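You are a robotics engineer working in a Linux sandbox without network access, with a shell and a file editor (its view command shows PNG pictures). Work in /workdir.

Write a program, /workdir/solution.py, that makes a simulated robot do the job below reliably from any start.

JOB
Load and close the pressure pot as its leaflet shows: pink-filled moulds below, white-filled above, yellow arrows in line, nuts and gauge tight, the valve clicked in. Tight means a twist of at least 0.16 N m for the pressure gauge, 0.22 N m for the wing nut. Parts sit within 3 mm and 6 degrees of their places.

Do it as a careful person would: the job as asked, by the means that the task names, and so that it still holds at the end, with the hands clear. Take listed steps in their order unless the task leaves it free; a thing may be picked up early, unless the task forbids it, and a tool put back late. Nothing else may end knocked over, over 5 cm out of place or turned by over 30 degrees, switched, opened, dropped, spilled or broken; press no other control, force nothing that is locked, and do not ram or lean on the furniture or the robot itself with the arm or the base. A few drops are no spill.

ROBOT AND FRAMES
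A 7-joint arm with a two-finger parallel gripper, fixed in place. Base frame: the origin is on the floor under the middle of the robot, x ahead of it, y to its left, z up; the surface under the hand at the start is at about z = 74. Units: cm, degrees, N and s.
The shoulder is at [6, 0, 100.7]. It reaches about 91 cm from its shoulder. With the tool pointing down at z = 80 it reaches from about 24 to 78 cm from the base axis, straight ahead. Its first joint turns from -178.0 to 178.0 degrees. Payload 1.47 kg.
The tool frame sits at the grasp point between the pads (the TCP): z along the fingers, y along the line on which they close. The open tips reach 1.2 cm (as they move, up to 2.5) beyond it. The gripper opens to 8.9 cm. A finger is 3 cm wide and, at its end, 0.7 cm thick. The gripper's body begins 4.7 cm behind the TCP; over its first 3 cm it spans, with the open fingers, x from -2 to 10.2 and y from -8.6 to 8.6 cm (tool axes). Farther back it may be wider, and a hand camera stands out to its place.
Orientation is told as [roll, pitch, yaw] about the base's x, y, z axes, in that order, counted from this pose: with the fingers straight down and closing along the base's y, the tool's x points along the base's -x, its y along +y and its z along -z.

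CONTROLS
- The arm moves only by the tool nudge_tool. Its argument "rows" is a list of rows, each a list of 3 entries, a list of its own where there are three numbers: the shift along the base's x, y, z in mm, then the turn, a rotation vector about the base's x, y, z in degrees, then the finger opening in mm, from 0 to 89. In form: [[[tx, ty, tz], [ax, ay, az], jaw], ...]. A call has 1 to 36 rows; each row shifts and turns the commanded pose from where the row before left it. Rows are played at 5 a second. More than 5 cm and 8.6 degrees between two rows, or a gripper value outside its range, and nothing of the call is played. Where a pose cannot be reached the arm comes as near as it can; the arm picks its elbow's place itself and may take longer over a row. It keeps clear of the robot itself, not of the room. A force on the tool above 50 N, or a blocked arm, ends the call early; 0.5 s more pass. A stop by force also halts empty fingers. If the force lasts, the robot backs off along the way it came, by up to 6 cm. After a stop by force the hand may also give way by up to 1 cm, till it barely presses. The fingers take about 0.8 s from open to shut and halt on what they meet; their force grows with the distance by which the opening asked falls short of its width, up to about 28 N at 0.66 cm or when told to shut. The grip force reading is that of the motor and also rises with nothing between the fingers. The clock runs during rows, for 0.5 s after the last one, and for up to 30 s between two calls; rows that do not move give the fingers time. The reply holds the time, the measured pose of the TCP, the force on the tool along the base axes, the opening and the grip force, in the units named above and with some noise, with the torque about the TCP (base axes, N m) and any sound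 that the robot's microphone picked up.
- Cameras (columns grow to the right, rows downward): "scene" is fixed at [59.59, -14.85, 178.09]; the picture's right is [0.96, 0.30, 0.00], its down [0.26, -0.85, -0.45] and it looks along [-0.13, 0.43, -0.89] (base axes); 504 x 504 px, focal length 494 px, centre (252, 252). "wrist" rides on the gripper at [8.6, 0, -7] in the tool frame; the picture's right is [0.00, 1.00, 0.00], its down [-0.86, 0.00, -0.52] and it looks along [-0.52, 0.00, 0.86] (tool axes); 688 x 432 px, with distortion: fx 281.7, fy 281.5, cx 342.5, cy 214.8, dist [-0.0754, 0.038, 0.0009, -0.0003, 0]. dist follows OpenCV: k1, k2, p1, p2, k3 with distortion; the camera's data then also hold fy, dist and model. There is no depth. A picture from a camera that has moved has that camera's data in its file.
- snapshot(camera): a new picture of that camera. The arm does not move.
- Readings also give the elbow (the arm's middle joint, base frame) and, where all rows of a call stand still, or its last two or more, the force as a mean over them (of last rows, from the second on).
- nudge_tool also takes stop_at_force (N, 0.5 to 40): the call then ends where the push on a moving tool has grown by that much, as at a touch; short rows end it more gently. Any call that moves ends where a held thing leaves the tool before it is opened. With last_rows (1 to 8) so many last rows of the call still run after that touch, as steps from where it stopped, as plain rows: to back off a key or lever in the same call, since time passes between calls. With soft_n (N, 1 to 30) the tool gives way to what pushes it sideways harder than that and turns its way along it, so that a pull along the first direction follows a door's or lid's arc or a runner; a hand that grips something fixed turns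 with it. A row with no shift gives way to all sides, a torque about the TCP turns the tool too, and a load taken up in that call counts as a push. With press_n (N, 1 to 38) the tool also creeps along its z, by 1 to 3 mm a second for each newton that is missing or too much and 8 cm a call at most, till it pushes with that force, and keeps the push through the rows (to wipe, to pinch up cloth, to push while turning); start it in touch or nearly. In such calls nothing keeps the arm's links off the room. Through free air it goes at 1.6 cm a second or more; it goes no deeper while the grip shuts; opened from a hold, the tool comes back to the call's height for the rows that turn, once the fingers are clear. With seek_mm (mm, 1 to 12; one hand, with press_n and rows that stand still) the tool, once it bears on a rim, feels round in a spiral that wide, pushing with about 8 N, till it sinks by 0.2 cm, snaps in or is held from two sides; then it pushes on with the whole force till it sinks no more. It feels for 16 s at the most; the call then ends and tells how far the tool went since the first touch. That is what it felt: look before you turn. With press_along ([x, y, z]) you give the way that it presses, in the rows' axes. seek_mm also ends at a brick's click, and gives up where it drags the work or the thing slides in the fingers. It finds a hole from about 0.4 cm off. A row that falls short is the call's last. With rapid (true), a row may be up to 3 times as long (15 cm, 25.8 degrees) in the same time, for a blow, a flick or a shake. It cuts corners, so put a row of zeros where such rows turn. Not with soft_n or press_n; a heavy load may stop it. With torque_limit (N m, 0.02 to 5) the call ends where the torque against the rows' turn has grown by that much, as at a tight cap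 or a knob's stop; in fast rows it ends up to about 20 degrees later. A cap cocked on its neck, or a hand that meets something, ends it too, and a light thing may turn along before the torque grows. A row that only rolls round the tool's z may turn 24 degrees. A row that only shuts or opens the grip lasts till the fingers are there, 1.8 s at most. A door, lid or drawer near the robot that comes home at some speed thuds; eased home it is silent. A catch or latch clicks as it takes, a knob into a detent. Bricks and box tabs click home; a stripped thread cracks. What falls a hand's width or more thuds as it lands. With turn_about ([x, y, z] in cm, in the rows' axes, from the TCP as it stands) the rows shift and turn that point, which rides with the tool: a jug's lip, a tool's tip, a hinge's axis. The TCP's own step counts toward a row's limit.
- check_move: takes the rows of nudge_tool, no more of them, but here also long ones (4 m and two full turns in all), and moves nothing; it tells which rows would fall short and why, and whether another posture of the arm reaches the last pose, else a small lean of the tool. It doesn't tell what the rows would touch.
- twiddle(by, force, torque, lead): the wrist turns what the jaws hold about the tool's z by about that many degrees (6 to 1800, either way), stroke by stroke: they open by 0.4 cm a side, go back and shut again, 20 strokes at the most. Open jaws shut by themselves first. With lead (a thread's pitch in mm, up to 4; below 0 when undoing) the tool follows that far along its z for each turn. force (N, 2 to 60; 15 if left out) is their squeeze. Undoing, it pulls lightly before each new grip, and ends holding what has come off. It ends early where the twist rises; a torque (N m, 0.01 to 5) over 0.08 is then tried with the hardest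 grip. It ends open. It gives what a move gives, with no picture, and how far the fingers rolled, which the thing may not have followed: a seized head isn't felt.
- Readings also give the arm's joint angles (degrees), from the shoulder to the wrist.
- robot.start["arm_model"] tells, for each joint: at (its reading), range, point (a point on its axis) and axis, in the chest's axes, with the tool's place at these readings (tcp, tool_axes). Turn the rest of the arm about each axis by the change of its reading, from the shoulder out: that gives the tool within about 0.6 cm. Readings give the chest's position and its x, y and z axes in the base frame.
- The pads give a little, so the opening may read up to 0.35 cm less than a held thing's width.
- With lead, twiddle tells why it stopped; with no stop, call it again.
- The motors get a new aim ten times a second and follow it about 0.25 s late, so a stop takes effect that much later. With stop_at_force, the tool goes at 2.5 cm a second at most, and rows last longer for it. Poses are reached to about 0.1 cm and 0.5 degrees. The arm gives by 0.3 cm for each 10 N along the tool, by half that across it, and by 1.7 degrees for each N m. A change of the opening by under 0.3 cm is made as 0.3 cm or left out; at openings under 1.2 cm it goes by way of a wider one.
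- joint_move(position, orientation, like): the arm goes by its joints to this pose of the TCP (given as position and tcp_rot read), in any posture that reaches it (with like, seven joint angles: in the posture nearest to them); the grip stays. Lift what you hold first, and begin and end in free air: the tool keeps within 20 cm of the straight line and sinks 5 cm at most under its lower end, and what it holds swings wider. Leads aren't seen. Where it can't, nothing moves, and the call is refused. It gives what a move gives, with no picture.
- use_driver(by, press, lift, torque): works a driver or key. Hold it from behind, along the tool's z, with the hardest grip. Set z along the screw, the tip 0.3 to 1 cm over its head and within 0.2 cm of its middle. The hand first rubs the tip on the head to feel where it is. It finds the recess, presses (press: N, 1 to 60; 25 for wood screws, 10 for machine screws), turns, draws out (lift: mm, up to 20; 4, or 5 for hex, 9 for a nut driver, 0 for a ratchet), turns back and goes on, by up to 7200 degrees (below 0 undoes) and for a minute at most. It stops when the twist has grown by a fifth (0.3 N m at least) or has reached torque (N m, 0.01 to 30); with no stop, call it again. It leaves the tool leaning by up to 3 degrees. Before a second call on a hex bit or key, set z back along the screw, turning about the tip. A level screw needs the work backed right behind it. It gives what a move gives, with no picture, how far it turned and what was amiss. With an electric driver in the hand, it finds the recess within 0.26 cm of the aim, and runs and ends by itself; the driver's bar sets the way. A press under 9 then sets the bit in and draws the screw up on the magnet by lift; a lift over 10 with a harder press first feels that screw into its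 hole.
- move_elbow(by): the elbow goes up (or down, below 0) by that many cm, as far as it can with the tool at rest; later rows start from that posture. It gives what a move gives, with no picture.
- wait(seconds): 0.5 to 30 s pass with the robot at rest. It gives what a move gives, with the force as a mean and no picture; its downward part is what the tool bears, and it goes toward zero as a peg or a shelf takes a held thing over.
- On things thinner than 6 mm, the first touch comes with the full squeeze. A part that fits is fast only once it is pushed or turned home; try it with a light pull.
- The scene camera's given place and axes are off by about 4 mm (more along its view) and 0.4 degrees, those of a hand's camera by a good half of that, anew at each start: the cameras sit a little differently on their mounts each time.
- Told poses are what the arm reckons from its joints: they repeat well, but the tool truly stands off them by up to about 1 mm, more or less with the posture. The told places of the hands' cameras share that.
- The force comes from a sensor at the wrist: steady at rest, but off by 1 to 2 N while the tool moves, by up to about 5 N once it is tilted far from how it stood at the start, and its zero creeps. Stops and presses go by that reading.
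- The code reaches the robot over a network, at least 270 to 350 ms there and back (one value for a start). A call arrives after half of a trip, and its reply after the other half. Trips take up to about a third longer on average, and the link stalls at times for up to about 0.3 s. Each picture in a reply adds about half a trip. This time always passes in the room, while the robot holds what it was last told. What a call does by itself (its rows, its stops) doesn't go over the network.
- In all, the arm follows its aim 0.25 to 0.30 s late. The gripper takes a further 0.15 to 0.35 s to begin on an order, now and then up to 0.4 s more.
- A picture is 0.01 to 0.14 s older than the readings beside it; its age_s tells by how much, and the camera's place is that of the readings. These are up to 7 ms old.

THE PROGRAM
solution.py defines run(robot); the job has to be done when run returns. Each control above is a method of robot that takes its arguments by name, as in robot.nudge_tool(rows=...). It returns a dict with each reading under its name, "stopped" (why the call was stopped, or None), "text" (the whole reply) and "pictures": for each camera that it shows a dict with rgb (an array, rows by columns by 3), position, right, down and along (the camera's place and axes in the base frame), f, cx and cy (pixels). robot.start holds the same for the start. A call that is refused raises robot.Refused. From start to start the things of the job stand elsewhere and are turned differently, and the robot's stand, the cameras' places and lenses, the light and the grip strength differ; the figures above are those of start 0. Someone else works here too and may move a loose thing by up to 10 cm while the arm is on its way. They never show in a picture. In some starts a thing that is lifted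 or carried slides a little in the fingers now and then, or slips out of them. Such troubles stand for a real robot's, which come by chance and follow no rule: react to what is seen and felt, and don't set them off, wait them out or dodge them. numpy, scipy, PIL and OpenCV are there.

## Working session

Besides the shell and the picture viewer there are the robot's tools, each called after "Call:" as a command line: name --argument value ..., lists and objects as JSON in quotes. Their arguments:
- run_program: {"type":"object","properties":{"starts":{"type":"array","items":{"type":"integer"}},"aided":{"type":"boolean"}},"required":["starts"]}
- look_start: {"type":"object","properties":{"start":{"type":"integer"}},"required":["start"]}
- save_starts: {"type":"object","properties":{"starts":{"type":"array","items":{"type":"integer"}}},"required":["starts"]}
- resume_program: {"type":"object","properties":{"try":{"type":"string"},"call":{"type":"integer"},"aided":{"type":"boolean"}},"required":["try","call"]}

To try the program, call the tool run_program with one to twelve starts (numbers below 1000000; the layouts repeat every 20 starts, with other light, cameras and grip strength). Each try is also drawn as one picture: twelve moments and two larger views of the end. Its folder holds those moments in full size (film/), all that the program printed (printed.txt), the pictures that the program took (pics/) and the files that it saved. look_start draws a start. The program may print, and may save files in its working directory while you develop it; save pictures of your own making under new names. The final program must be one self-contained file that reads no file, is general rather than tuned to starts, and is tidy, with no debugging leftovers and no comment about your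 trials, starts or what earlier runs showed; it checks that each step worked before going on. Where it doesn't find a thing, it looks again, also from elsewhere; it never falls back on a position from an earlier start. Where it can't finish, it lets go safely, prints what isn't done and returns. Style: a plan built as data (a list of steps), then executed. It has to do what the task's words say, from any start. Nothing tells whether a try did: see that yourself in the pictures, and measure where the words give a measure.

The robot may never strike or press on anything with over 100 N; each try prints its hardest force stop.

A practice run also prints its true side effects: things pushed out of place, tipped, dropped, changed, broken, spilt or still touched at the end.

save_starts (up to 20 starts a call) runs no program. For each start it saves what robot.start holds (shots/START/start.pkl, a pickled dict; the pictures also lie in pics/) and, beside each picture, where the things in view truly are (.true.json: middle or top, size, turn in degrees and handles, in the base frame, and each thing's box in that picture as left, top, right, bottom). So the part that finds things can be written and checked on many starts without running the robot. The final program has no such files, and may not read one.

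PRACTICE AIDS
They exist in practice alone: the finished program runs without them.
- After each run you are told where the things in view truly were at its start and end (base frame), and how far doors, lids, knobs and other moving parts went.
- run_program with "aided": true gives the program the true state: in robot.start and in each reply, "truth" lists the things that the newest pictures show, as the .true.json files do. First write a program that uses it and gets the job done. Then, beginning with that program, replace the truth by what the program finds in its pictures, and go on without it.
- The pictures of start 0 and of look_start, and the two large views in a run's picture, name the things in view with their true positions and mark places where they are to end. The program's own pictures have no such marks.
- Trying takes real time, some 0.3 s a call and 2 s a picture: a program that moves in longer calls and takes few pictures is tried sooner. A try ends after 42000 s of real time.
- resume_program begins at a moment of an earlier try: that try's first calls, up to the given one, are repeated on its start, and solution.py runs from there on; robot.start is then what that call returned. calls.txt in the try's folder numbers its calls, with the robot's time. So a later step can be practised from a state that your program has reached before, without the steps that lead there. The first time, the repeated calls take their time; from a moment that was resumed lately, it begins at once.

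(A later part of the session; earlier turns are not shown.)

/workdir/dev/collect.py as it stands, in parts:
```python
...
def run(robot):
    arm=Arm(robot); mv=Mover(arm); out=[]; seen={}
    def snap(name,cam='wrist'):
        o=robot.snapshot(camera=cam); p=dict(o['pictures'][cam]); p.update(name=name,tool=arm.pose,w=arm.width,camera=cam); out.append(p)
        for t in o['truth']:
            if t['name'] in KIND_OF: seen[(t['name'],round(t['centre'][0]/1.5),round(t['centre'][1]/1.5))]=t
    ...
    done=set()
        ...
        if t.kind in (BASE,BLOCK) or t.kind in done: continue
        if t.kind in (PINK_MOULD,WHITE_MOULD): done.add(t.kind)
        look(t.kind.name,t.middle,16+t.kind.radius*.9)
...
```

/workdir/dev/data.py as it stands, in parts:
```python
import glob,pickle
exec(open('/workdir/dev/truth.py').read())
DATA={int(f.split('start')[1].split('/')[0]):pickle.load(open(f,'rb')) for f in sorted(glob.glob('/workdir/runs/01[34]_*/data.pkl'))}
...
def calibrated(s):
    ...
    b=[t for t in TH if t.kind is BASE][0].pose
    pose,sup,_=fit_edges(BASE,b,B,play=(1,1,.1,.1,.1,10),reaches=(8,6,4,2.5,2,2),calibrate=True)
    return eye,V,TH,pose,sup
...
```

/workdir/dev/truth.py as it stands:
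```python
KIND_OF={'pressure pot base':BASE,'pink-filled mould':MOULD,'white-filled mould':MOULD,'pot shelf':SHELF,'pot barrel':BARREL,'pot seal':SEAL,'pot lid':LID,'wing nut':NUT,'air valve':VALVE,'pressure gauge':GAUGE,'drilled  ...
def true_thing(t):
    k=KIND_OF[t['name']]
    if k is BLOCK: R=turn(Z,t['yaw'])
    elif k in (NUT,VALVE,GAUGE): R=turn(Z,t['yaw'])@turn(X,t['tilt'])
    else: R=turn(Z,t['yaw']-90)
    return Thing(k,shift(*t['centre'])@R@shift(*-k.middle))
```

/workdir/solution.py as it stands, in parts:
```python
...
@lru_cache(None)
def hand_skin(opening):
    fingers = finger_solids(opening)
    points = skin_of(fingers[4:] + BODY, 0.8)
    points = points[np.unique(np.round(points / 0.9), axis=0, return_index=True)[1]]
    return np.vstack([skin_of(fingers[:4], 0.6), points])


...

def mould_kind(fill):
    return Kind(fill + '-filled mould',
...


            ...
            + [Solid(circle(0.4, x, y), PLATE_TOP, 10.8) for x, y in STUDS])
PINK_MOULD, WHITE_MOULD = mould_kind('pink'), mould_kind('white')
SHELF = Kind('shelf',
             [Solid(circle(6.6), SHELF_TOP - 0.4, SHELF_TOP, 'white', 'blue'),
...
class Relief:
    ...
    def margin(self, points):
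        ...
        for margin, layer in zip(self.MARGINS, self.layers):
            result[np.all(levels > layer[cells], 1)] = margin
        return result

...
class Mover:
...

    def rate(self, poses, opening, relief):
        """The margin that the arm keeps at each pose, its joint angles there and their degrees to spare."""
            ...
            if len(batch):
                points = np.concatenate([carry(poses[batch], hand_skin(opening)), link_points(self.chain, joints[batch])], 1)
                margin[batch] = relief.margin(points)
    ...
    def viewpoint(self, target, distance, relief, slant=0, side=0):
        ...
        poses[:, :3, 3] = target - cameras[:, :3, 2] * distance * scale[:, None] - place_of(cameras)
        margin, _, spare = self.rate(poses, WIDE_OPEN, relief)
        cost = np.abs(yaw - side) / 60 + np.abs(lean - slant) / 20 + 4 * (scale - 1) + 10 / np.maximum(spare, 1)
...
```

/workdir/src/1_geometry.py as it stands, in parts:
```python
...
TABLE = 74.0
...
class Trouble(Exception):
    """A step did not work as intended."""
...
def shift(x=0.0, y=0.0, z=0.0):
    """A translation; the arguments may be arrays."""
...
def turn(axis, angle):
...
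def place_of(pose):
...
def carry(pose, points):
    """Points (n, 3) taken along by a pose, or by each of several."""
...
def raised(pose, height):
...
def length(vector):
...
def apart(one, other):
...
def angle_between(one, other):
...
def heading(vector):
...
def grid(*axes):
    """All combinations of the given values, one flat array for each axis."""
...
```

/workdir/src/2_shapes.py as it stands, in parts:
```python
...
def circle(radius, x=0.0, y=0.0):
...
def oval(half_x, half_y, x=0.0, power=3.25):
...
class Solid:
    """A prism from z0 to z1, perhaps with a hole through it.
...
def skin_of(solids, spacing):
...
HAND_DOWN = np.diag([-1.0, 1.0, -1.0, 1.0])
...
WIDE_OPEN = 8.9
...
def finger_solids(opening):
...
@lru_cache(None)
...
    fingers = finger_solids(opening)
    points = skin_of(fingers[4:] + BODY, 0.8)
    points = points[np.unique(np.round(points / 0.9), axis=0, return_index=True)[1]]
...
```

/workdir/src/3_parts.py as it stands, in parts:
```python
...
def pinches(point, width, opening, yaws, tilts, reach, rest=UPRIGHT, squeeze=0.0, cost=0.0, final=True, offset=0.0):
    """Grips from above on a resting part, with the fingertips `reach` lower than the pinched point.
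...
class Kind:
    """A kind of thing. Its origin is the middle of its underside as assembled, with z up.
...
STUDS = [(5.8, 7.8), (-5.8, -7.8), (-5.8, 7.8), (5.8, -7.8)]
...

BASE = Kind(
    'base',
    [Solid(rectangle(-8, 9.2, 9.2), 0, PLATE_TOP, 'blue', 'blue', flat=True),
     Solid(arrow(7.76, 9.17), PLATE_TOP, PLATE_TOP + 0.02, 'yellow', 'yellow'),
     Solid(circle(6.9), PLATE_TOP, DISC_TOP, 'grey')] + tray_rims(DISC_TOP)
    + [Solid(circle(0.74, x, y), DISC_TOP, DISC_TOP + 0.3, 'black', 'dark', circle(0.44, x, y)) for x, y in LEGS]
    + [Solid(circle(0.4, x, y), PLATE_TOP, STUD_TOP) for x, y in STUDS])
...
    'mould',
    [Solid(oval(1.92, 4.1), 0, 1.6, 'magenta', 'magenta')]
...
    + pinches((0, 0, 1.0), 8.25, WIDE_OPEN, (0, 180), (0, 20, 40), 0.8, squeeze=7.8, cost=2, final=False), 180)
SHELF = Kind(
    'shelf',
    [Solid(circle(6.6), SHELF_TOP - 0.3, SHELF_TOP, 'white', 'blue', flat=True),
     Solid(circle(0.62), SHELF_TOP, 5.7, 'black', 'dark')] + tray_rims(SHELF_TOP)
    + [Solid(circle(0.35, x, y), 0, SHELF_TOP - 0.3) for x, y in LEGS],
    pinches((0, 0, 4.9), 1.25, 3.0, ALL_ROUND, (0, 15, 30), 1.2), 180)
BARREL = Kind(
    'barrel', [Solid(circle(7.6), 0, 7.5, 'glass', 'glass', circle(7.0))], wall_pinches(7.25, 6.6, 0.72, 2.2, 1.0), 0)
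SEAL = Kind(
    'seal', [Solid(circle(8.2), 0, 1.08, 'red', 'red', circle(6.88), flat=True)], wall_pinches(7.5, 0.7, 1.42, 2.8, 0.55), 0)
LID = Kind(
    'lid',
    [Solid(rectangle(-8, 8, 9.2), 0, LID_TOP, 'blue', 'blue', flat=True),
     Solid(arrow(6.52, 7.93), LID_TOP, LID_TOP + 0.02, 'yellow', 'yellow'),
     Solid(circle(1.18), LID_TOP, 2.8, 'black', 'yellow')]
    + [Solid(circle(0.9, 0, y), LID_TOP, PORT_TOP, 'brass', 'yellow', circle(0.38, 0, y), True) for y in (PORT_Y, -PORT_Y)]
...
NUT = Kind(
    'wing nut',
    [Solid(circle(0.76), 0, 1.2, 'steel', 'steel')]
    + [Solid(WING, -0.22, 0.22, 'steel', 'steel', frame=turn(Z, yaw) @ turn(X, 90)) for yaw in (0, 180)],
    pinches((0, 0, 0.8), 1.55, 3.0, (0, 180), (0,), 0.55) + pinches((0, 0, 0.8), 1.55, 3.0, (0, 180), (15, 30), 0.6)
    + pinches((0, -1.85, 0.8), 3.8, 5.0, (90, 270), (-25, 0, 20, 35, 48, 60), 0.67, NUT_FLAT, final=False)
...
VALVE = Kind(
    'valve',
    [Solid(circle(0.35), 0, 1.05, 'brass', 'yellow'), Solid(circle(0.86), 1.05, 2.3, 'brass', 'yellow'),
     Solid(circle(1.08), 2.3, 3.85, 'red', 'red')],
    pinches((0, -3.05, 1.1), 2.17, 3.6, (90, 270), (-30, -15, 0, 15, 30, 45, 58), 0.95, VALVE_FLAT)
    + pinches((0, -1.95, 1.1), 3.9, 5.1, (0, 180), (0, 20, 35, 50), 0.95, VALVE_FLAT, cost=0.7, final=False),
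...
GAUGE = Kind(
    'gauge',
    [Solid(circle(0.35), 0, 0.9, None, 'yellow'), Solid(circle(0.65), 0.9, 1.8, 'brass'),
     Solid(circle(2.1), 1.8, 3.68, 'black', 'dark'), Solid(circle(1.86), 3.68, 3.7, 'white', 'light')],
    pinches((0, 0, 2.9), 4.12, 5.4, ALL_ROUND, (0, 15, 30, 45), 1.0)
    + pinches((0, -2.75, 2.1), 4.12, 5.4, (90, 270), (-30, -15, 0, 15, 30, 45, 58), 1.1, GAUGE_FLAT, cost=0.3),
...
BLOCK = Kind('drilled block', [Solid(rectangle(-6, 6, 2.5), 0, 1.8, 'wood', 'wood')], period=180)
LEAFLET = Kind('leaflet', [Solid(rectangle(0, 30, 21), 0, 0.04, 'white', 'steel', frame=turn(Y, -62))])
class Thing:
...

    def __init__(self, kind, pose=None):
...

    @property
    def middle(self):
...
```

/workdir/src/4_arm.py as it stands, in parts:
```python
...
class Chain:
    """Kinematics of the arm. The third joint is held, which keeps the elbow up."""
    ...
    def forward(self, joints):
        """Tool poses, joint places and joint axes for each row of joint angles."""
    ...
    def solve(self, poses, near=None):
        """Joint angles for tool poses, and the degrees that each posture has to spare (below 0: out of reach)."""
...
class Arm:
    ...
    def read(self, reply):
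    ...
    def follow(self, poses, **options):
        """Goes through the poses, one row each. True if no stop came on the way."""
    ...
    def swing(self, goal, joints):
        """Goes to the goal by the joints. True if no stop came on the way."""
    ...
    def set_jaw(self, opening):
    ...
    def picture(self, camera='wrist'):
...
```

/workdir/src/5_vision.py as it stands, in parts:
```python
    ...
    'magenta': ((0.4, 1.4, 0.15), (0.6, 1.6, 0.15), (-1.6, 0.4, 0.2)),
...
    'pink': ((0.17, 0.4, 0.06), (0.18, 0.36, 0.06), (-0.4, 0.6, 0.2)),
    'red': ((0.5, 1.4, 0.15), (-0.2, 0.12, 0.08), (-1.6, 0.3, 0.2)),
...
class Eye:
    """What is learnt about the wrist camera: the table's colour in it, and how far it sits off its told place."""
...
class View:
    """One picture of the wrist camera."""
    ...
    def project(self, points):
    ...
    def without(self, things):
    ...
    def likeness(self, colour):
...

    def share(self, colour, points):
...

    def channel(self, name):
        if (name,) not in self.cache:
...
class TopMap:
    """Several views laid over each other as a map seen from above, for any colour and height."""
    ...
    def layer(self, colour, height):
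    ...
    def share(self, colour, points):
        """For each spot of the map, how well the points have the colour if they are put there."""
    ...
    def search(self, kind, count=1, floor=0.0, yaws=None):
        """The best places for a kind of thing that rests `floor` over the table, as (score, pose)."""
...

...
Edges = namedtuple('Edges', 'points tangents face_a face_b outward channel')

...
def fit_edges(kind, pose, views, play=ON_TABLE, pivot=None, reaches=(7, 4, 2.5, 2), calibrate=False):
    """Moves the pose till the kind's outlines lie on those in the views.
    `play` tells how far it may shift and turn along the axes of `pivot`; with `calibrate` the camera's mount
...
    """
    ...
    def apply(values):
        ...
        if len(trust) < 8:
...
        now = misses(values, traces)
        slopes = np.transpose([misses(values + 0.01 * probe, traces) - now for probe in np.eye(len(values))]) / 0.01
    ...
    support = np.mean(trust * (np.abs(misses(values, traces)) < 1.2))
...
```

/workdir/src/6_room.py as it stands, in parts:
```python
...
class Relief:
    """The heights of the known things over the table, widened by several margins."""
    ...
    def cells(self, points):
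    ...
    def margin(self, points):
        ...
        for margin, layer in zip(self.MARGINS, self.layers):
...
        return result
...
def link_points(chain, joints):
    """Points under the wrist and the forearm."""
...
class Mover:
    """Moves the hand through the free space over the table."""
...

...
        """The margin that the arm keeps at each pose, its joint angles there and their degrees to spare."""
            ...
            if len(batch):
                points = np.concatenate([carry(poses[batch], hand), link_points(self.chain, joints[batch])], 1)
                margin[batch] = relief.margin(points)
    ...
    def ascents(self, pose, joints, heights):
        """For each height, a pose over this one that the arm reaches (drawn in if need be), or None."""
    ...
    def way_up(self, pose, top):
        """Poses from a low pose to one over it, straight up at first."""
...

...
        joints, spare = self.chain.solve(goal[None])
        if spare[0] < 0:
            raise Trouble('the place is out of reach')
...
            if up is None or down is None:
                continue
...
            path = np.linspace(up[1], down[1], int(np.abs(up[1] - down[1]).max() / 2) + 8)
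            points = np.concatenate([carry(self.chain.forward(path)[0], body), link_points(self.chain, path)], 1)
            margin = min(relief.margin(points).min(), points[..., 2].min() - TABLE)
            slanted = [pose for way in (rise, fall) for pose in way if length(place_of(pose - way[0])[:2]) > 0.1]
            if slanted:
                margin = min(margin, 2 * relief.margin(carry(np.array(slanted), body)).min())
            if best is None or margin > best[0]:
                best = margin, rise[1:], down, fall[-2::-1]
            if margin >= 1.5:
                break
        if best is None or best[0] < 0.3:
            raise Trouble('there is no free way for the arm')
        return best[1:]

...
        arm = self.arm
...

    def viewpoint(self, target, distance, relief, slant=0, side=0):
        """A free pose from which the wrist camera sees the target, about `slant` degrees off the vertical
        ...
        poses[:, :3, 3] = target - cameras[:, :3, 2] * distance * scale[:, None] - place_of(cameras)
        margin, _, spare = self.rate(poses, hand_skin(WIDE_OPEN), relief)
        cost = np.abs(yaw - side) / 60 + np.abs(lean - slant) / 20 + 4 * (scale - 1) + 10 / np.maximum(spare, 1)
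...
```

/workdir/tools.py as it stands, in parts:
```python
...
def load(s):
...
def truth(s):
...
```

View /workdir/view/a.png

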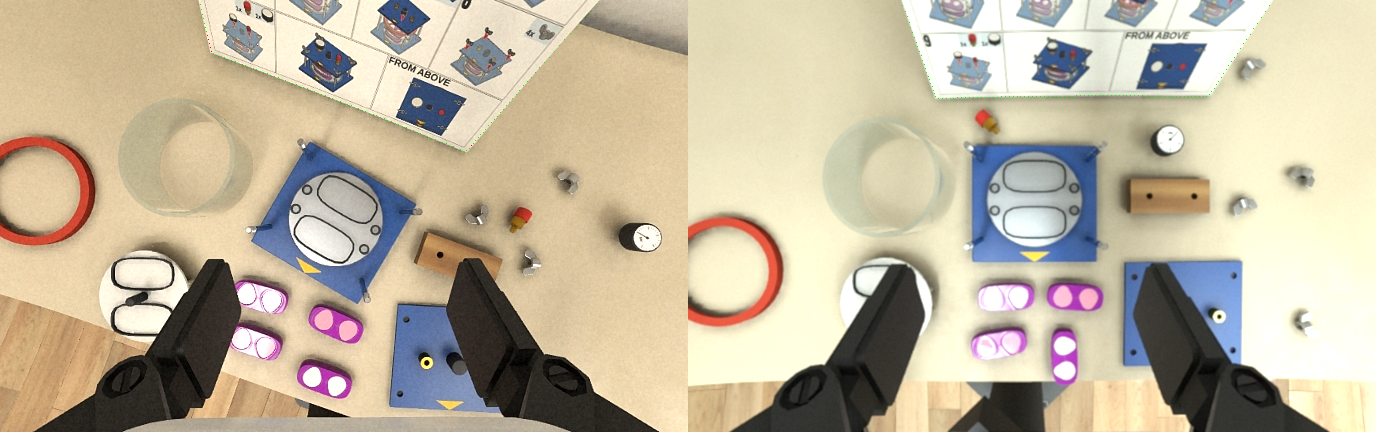

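```bash
cd /workdir; ls src dev; python3 - <<'E'
s=open('src/3_parts.py').read()
a=s.index("def mould_kind"); b=s.index("BASE = Kind(")
s=s[:a]+s[b:]
s=s.replace("PINK_MOULD, WHITE_MOULD = mould_kind('pink'), mould_kind('white')\n",'''FILLS = (1.9, -1.9)
ACROSS = dict(width=3.85, opening=4.7, yaws=(90, 270), squeeze=3.45)
MOULD = Kind(
    'mould',
    [Solid(oval(1.92, 4.1), 0, 1.6, 'magenta', 'magenta')]
    + [Solid(circle(1.42, 0, y), 1.58, 1.61, 'fill', 'green') for y in FILLS],
    [grip for y in (0, 2.5, -2.5) for grip in pinches((0, y, 1.1), tilts=(0, 15, 30), reach=0.6, cost=abs(y) / 5, **ACROSS)]
    + pinches((0, 0, 1.0), tilts=(-25, 30, 45), reach=0.8, final=False, **ACROSS)
    + pinches((0, 0, 1.0), 8.25, WIDE_OPEN, (0, 180), (0, 20, 40), 0.8, squeeze=7.8, cost=2, final=False), 180)
''')
s=s.replace('''    """One thing on the table; `fitted` once it sits in the pot."""

    def __init__(self, kind, pose=None):
        self.kind, self.pose, self.fitted = kind, pose, False
''','''    """One thing on the table. `seat` is its place in the pot once it sits there."""

    def __init__(self, kind, pose=None):
        self.kind, self.pose, self.seat, self.pinkness = kind, pose, None, 0.0
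''')
open('src/3_parts.py','w').write(s)
s=open('src/5_vision.py').read()
s=s.replace("    'pink': ((0.17","    'fill': ((-0.08, 0.36, 0.06), (0.08, 0.36, 0.05), (-0.3, 1.0, 0.2)),\n    'pink': ((0.17")
s=s.replace('''    def channel(self, name):''','''    def share(self, colour, points):
        """How well the points have the colour; None if most of them are hidden."""
        at = self.project(points).T[::-1]
        shown = map_coordinates(self.open, at, order=0)
        return None if shown.mean() < 0.5 else np.average(map_coordinates(self.likeness(colour), at, order=1), weights=shown)

    def channel(self, name):''')
s=s.replace("Edges = namedtuple('Edges'","Fit = namedtuple('Fit', 'pose support samples')\nEdges = namedtuple('Edges'")
s=s.replace("            return pose, 0.0\n","            return Fit(pose, 0.0, 0)\n").replace("    return apply(values), float(support)","    return Fit(apply(values), float(support), len(trust))")
s=s.replace("is fitted too. Gives the pose and the share of the outline that the views confirm.","is fitted too. Gives the pose, the share of the outline that the views confirm, and the samples in view.")
open('src/5_vision.py','w').write(s)
s=open('src/2_shapes.py').read()
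s=s.replace('''def hand_skin(opening):
    fingers = finger_solids(opening)
''','''def hand_skin(opening, closing_to=None):
    """Points all over the hand, with the fingertips also where they come to when it closes."""
    fingers = finger_solids(opening)
''').replace("return np.vstack([skin_of(fingers[:4], 0.6), points])","pads = fingers[:4] + ([] if closing_to is None else finger_solids(closing_to)[:2])\n    return np.vstack([skin_of(pads, 0.6), points])")
open('src/2_shapes.py','w').write(s)
s=open('src/6_room.py').read()
s=s.replace("result[np.all(levels > layer[cells], 1)] = margin","result[np.all(levels > layer[cells] + 0.7, 1)] = margin")
s=s.replace("def rate(self, poses, opening, relief):","def rate(self, poses, hand, relief):").replace("carry(poses[batch], hand_skin(opening))","carry(poses[batch], hand)").replace("self.rate(poses, WIDE_OPEN, relief)","self.rate(poses, hand_skin(WIDE_OPEN), relief)")
open('src/6_room.py','w').write(s)
s=open('dev/truth.py').read().replace("PINK_MOULD","MOULD").replace("WHITE_MOULD","MOULD"); open('dev/truth.py','w').write(s)
s=open('dev/data.py').read().replace("pose,sup=fit_edges(BASE","pose,sup,_=fit_edges(BASE"); open('dev/data.py','w').write(s)
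E
cat > src/7_planner.py <<'E'
# ---------------------------------------------------------------- choosing grips

Carry = namedtuple('Carry', 'cost grip goal final')
CARRY_COST = 3.0


class Planner:
    """Finds how to bring a part to its seat: at once, or by putting it down and taking it anew."""

    def __init__(self, mover):
        self.mover = mover

    def grip_costs(self, kind, poses, relief):
        """The cost of each grip (columns) on the part at each pose (rows); infinite where it can't be done."""
        tools = poses[:, None] @ np.array([grip.pose for grip in kind.grips])
        usable = (tools[..., 2, 2] < -0.42) & (np.abs(tools[..., 2, 1]) < 0.3)
        costs = np.full(usable.shape, np.inf)
        jaws = [(grip.opening, grip.width) for grip in kind.grips]
        for pair in set(jaws):
            chosen = usable & np.array([jaw == pair for jaw in jaws])
            if chosen.any():
                margin, joints, spare = self.mover.rate(tools[chosen], hand_skin(*pair), relief)
                tight = np.interp(margin, Relief.MARGINS, (3.0, 1.0, 0.3, 0.0, 0.0))
                awkward = 12 / np.maximum(spare, 1) + np.abs(joints[:, 4]) / 120
                costs[chosen] = np.where(margin < 0, np.inf, tight + awkward)
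        return costs

    def free_spots(self, kind, relief, table):
        """A few roomy spots on the table, well within reach."""
        points = np.c_[tuple(grid(np.arange(-20, 80, 2.0), np.arange(-60, 80, 2.0)))]
        reach = length(points - self.mover.chain.shoulder[:2])
        depth = np.array([cv2.pointPolygonTest(table, point.tolist(), True) for point in points])
        low, tall = (cv2.distanceTransform((relief.layers[0] * relief.STEP <= height).astype(np.uint8), cv2.DIST_L2, 3)
                     [relief.cells(points)] * relief.CELL for height in (0, 4))
        worth = np.minimum(low, 9) + np.minimum(tall, 20) / 2 + np.minimum(depth, 10) - np.abs(reach - 52) / 3
        worth[(low < kind.radius + 1) | (depth < kind.radius * 0.7)] = -np.inf
        spots = []
        while len(spots) < 3 and np.isfinite(worth.max()):
            spots.append(points[worth.argmax()])
            worth[length(points - spots[-1]) < 7] = -np.inf
        return spots

    def next_carry(self, thing, seat_pose, relief, table):
        """The first carry of the cheapest way from where the thing lies to its seat."""
        kind = thing.kind
        own = np.array([grip.cost for grip in kind.grips]) + CARRY_COST
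        here = self.grip_costs(kind, thing.pose[None], relief)[0] + own
        seats = seat_pose @ turn(Z, np.arange(0, 360, kind.period or 15))
        seated = self.grip_costs(kind, seats, relief) + [0 if grip.final else np.inf for grip in kind.grips]
        options = [(here + seated, seats, True)]
        spots = self.free_spots(kind, relief, table) if (here + seated).min() > 3 * CARRY_COST else []
        if spots:
            stages = np.concatenate([shift(*spot, TABLE) @ turn(Z, np.arange(0, 360, 20)) @ rest @ shift(*-kind.middle * [1, 1, 0])
                                     for spot in spots for rest in kind.stages])
            staged = self.grip_costs(kind, stages, relief)
            to_go = (staged + own + seated.min(0)).min(1)
            for _ in range(2):
                to_go = np.minimum(to_go, (staged + own + (staged + to_go[:, None]).min(0)).min(1))
            options.append((here + staged + to_go[:, None], stages, False))
        costs, goals, final = min(options, key=lambda option: option[0].min())
        goal, grip = np.unravel_index(costs.argmin(), costs.shape)
        return Carry(costs[goal, grip], kind.grips[grip], goals[goal], final)


E
cat > src/8_scene.py <<'E'
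# ---------------------------------------------------------------- keeping track of things

INVENTORY = ((BASE, 1), (LEAFLET, 1), (LID, 1), (SHELF, 1), (SEAL, 1), (BARREL, 1), (MOULD, 4), (GAUGE, 1), (VALVE, 1),
             (NUT, 4), (BLOCK, 1))
WORK_AREA = (-25, -60), (105, 100)
IN_BLOCK = 0.9


class Scene:
    """Where things are, and the looking that keeps this true."""

    def __init__(self, arm, mover):
        self.arm, self.mover, self.eye, self.table = arm, mover, None, None
        self.things = [Thing(kind) for kind, count in INVENTORY for _ in range(count)]
        self.base = self.things[0]

    def known(self, *left_out):
        return [thing for thing in self.things if thing.pose is not None and thing not in left_out]

    def loose(self, kind):
        return [thing for thing in self.things if thing.kind is kind and not thing.seat]

    def pot(self):
        return [self.base] + [thing for thing in self.things if thing.seat]

    def relief(self, *left_out):
        return Relief(self.known(*left_out))

    def view(self):
        return View(self.arm.picture(), self.eye, self.arm.width)

    def look(self, target, distance, slant=0, side=0):
        """Takes the empty hand to where its camera sees the target."""
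        relief = self.relief()
        self.mover.travel(self.mover.viewpoint(target, distance, relief, slant, side), relief, opening=WIDE_OPEN)
        return self.view()

    def overview(self, reach=51, bearing=0):
        """Pictures of the whole table, from an arc high over it."""
        pictures = []
        for angle in np.arange(-30, 96, 25) + bearing:
            pose = (shift(*self.mover.chain.shoulder[:2]) @ turn(Z, angle) @ shift(reach, 0, TABLE + 32)
                    @ turn(Z, 180) @ turn(Y, 31) @ HAND_DOWN)
            self.mover.travel(pose, self.relief(), opening=WIDE_OPEN)
            pictures.append(self.arm.picture())
        self.eye = self.eye or Eye(pictures)
        return [View(picture, self.eye, WIDE_OPEN) for picture in pictures]

    def search_table(self, wanted):
        """Finds the wanted things anywhere on the table, looking again from elsewhere if need be."""
        for reach, bearing in ((51, 0), (60, 12), (42, -12)):
            wanted = self.find(wanted, self.overview(reach, bearing), *WORK_AREA, 0.4)
            if not wanted:
                break
        return wanted

    def taken(self, candidate, others):
        """Whether another thing is known to be where the candidate would be."""
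        return any(length(carry(other.pose, other.kind.rough_skin)[:, :2] - candidate.middle[:2]).min() < 0.7
                   for other in others if {candidate.kind, other.kind} != {GAUGE, BLOCK})

    def settle(self, kind, pose, views):
        """Fits a thing that rests on the table, or a gauge that may stand in the drilled block."""
        floors = (0, IN_BLOCK) if kind is GAUGE and pose[2, 2] > 0.9 else (0,)
        fits = [fit_edges(kind, raised(pose, floor), views, reaches=(5, 3, 2, 2)) for floor in floors]
        return max(fits, key=lambda fit: fit.support)

    def find(self, wanted, views, low, high, cell):
        """Looks for the wanted things in a part of the table, and gives those that are not there."""
        top, missing = TopMap(views, low, high, cell), list(wanted)
        for kind, count in INVENTORY:
            if not any(thing.kind is kind for thing in missing) or kind is LEAFLET and self.base in missing:
                continue
            yaws = heading(self.base.middle - self.mover.chain.shoulder) + np.arange(-60, 61, 3) if kind is LEAFLET else None
            candidates = []
            for score, pose in top.search(kind, count + 2, yaws=yaws):
                fit = self.settle(kind, pose, views)
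                candidates.append((score * fit.support, Thing(kind, fit.pose)))
            for worth, candidate in sorted(candidates, key=lambda pair: -pair[0]):
                seekers = [thing for thing in missing if thing.kind is kind]
                if seekers and worth > 0.22 and not self.taken(candidate, self.known(*missing)):
                    thing = min(seekers, key=lambda t: 0 if t.pose is None else length(t.middle - candidate.middle))
                    self.adopt(thing, candidate.pose, views)
                    missing.remove(thing)
        return missing

    def adopt(self, thing, pose, views):
        if thing.pose is None or apart(thing.pose, pose) > 1:
            thing.pinkness = 0.0
        thing.pose = pose
        if thing.kind is MOULD:
            fills = carry(pose, np.vstack([np.c_[circle(0.6, 0, y), np.full(24, 1.6)] for y in FILLS]))
            thing.pinkness = max([thing.pinkness] + [view.share('pink', fills) or 0 for view in views])

    def survey(self):
        """Finds all things, and the part of the table that they span."""
        missing = [thing for thing in self.search_table(self.things) if thing.kind is not BLOCK]
        if missing:
            raise Trouble('could not find: ' + ', '.join(thing.kind.name for thing in missing))
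        points = np.vstack([carry(thing.pose, thing.kind.rough_skin) for thing in self.known()])
        self.table = cv2.convexHull(points[points[:, 2] < TABLE + 2, :2].astype(np.float32))

    def calibrate(self):
        """Measures the base from several sides, and with it how the camera sits on the hand."""
        for _ in range(3):
            self.locate(self.base)
            views = [self.look(place_of(self.base.pose) + 2 * Z, distance, slant, side) for slant, side, distance in
                     ((0, 0, 27), (30, -90, 27), (30, 90, 27), (-15, 45, 25), (30, 0, 24))]
            fit = fit_edges(BASE, self.base.pose, views, (1, 1, 0.1, 0.1, 0.1, 10), None, (8, 6, 4, 2.5, 2, 2), True)
            if fit.support > 0.8:
                self.base.pose = fit.pose
                return
            self.eye.mount = np.eye(4)
        raise Trouble('could not measure the base')

    def gone(self, thing, view):
        """Whether the view shows that a thing is no longer where it was."""
        view = view.without(other for other in self.known(thing) if other.middle[2] > thing.middle[2] + 0.3)
        if view.share('table', thing.middle[None]) is None:
            return False
        fit = fit_edges(thing.kind, thing.pose, [view], (0.3, 0.3, 0.1, 0, 0, 4), reaches=(4, 2))
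        return fit.samples > 30 and fit.support < 0.25

    def locate(self, thing):
        """Measures a loose thing from close by, and makes sure of its neighbours. Searches if it has moved."""
        for side in (0, 60, -60, 30):
            expected = thing.middle
            view = self.look(expected, 16 + 0.9 * thing.kind.radius, abs(side) / 4, side)
            near = [other for other in self.known(thing) if length(other.middle - expected) < 14 + other.kind.radius]
            moved = [other for other in near if not other.seat and other.kind is not LEAFLET and self.gone(other, view)]
            span = 12 + thing.kind.radius
            missing = self.find([thing] + moved, [view], expected - span, expected + span, 0.2)
            if missing:
                missing = self.search_table(missing)
                if thing in missing:
                    break
            elif length(thing.middle - expected) < 3:
                return
        raise Trouble(f'could not find the {thing.kind.name}')


E
python3 - <<'E'
s=open('/workdir/src/6_room.py').read()
a=s.index("    def route("); b=s.index("    def viewpoint(")
s=s[:a]+'''    def route(self, goal, relief, body):
        """The lowest way up, across by the joints, and down on which the points `body` keep well clear."""
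        joints, spare = self.chain.solve(goal[None])
        if spare[0] < 0:
            raise Trouble('the place is out of reach')
        heights, best = TABLE + np.arange(8, 40, 2.0), None
        for up, down in zip(self.ascents(self.arm.aim, self.arm.joints, heights), self.ascents(goal, joints[0], heights)):
            if up is None or down is None:
                continue
            rise, fall = self.way_up(self.arm.aim, up[0]), self.way_up(goal, down[0])
            path = np.linspace(up[1], down[1], int(np.abs(up[1] - down[1]).max() / 2) + 8)
            points = np.concatenate([carry(self.chain.forward(path)[0], body), link_points(self.chain, path)], 1)
            margin = min(relief.margin(points).min(), points[..., 2].min() - TABLE)
            slanted = [pose for way in (rise, fall) for pose in way if length(place_of(pose - way[0])[:2]) > 0.1]
            if slanted:
                margin = min(margin, 2 * relief.margin(carry(np.array(slanted), body)).min())
            if best is None or margin > best[0]:
                best = margin, rise[1:], down, fall[-2::-1]
            if margin >= 1.5:
                break
        if best is None or best[0] < 0.3:
            raise Trouble('there is no free way for the arm')
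        return best[1:]

    def travel(self, goal, relief, opening=None, load=None):
        """Takes the hand to the goal: empty, with the jaws going to `opening`, or with the points `load` in it."""
        arm = self.arm
        body = hand_skin(round(arm.width, 1) if opening is None else max(opening, arm.jaw))
        rise, (top, joints), fall = self.route(goal, relief, body if load is None else np.vstack([body, load]))
        done = arm.follow(rise)
        if done and opening is not None and opening > arm.jaw:
            arm.set_jaw(opening)
        done = done and arm.swing(top, joints)
        if done and opening is not None and opening < arm.jaw:
            arm.set_jaw(opening)
        if not (done and arm.follow(fall, stop_at_force=12)):
            raise Trouble(arm.stopped)

'''+s[b:]
open('/workdir/src/6_room.py','w').write(s)
E
cat > /tmp/plan.py <<'E'
exec(open('dev/truth.py').read())
import os
class FA: pass
def layout(s):
    TH=[true_thing(t) for t in T.truth(s)]
    base=[t for t in TH if t.kind is BASE][0]
    if os.path.exists(f'dev/leaf{s}.pkl'): lp=pickle.load(open(f'dev/leaf{s}.pkl','rb'))
    else:
        az=45 if heading(base.middle-[6,0,0])>30 else 0; lp=shift(*place_of(base.pose))@turn(Z,az)@shift(15,0,0)
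    return TH+[Thing(LEAFLET,lp)],base
SE=[(MOULD,(3.3,0,1.72)),(MOULD,(-3.3,0,1.72)),(SHELF,(0,0,1.72)),(MOULD,(3.3,0,4.72)),(MOULD,(-3.3,0,4.72)),(BARREL,(0,0,1.15)),(SEAL,(0,0,7.95)),(LID,(0,0,9.05))]+[(NUT,(x,y,10.4)) for x,y in STUDS]+[(VALVE,(0,4.6,10.4)),(GAUGE,(0,-4.6,10.4))]
for s in STARTS:
    t0=time.time(); a=FA(); a.chain=Chain(T.load(s)); pl=Planner(Mover(a)); TH,base=layout(s)
    P=np.vstack([carry(t.pose,t.kind.rough_skin) for t in TH]); table=cv2.convexHull(P[P[:,2]<76,:2].astype(np.float32)); out=[]
    for k,p in SE:
        t=[t for t in TH if t.kind is k and not t.seat][0]; rel=Relief([o for o in TH if o is not t]); o=k.name[0]
        for i in range(5):
            c=pl.next_carry(t,base.pose@shift(*p),rel,table)
            if i==0: o+='%.0f'%c.cost if np.isfinite(c.cost) else '!!!'
            if not np.isfinite(c.cost): break
            tl=[angle_between((q@c.grip.pose)[:3,2],-Z) for q in (t.pose,c.goal)]
            if max(tl)>1 or i or not c.final: o+=':%.0f'%tl[0]+('>%.0f'%tl[1] if abs(tl[0]-tl[1])>3 else '')
            t.pose=c.goal
            if c.final: break
        t.pose=base.pose@shift(p[0],p[1],p[2]-(.8 if k is NUT else 0)); t.seat=1; out.append(o)
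    print(s,'%.0fs'%(time.time()-t0),' '.join(out))
E
(echo "STARTS=range(20)"; cat /tmp/plan.py) | dev/v
```

```text
dev:
collect.py
data.py
g0.pkl
g1.pkl
geo2.py
geo_fit.py
leaf1.pkl
leaf11.pkl
leaf13.pkl
leaf17.pkl
leaf18.pkl
leaf2.pkl
leaf3.pkl
leaf4.pkl
leaf5.pkl
leaf7.pkl
leaf8.pkl
leaf9.pkl
lg.sh
src.py
truth.py
v
x_kin.py
x_lib.py

src:
1_geometry.py
2_shapes.py
3_parts.py
4_arm.py
5_vision.py
6_room.py
0 4s m7 m7 s3 m7 m7 b4 s7:20 l3 w15:0:60>30:15 w15:20:60>30:0 w15:0:60>30:0 w!!! v6:59>32 g4
1 4s m7 m8:15 s3 m7 m7 b4 s7:20 l4 w12:60>30:0 w14:0:60>30:0 w15:0:60>30:0 w14:0:60>30:0 v5:59>32 g4
2 3s m7 m6 s4 m7 m7 b4 s7:20 l3 w15:0:60>30:0 w11:60>30:0 w18:60:60>30:0 w15:0:60>30:0 v7:46 g5:15
3 3s m7 m6 s3 m7 m7 b4 s7:20 l3 w15:0:60>30:0 w13:60>30:0 w!!! w12:60>30:0 v7:46 g4
4 3s m7 m7 s3 m7 m7 b4 s7:20 l4 w12:60>30:0 w11:60>30:0 w13:60>30:0 w12:60>30:0 v7:46 g4
5 3s m7 m7 s3 m7 m7 b4 s7:20 l3 w15:0:60>30:0 w15:0:60>30:0 w12:60>30:0 w13:60>30:0 v6:59>32 g4
6 4s m7 m7:15 s3 m7 m8 b4 s7:20 l3 w11:60>30:0 w16:25:60>30:0 w16:0:60>30:0 w15:0:60>30:0 v!!! g4
7 3s m7 m7 s3 m7 m7 b4 s7:20 l3 w!!! w11:60>30:0 w!!! w12:60>30:0 v6:59>32 g5:30
8 3s m7 m6 s3 m7 m7 b4 s7:20 l3 w12:60>30:0 w16:0:60>30:15 w12:60>30:0 w15:0:60>30:0 v10:20:58>32 g4
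9 3s m7 m7 s3 m7 m7 b4 s7:20 l3 w12:60>30:0 w11:60>30:0 w15:0:60>30:0 w!!! v!!! g4
10 4s m7 m6 s3 m7 m7 b4 s7:20 l3 w15:0:60>30:0 w15:0:60>30:0 w16:20:60>30:0 w15:0:60>30:0 v11:35:58>32 g4
11 3s m7 m7 s3 m7 m7 b4 s7:20 l3 w15:0:60>30:0 w12:60>30:0 w12:60>30:0 w14:0:60>30:0 v6:46 g5:30
12 4s m7 m6 s3 m7 m8 b4 s7:20 l3 w15:0:60>30:0 w15:0:60>30:0 w15:0:60>30:0 w15:0:60>30:0 v6:59>32 g4
13 4s m7 m13:20:0 s3 m7 m7 b4 s7:20 l3 w12:60>30:0 w16:0:60>30:15 w!!! w15:0:60>30:0 v6:46 g9:2:30>60
14 4s m6 m6 s3 m7 m7 b4 s7:20 l3 w12:60>30:0 w15:0:60>30:0 w16:25:60>30:0 w14:0:60>30:0 v6:59>32 g5:30
15 4s m7 m6 s3 m7 m7 b4 s7:20 l3 w14:0:60>30:0 w16:25:60>30:0 w12:60>30:0 w15:20:60>30:0 v10:20:58>32 g4
16 4s m7 m7 s3 m7 m7 b4 s7:20 l3 w11:60>30:0 w15:0:60>30:0 w15:0:60>30:0 w16:0:60>30:0 v7:46 g4
17 3s m7 m8 s3 m7 m7 b4 s8:20 l4 w13:60>30:0 w15:0:60>30:0 w13:60>30:0 w13:60>30:0 v6:59>32 g4
18 3s m6 m7 s4 m7 m7 b4 s7:20 l3 w12:60>30:0 w12:60>30:0 w15:0:60>30:0 w12:60>30:0 v6:59>32 g4
19 3s m7 m7 s3 m7 m7 b4 s7:20 l3 w15:0:60>30:0 w11:60>30:0 w15:0:60>30:0 w11:60>30:0 v7:46 g4
```

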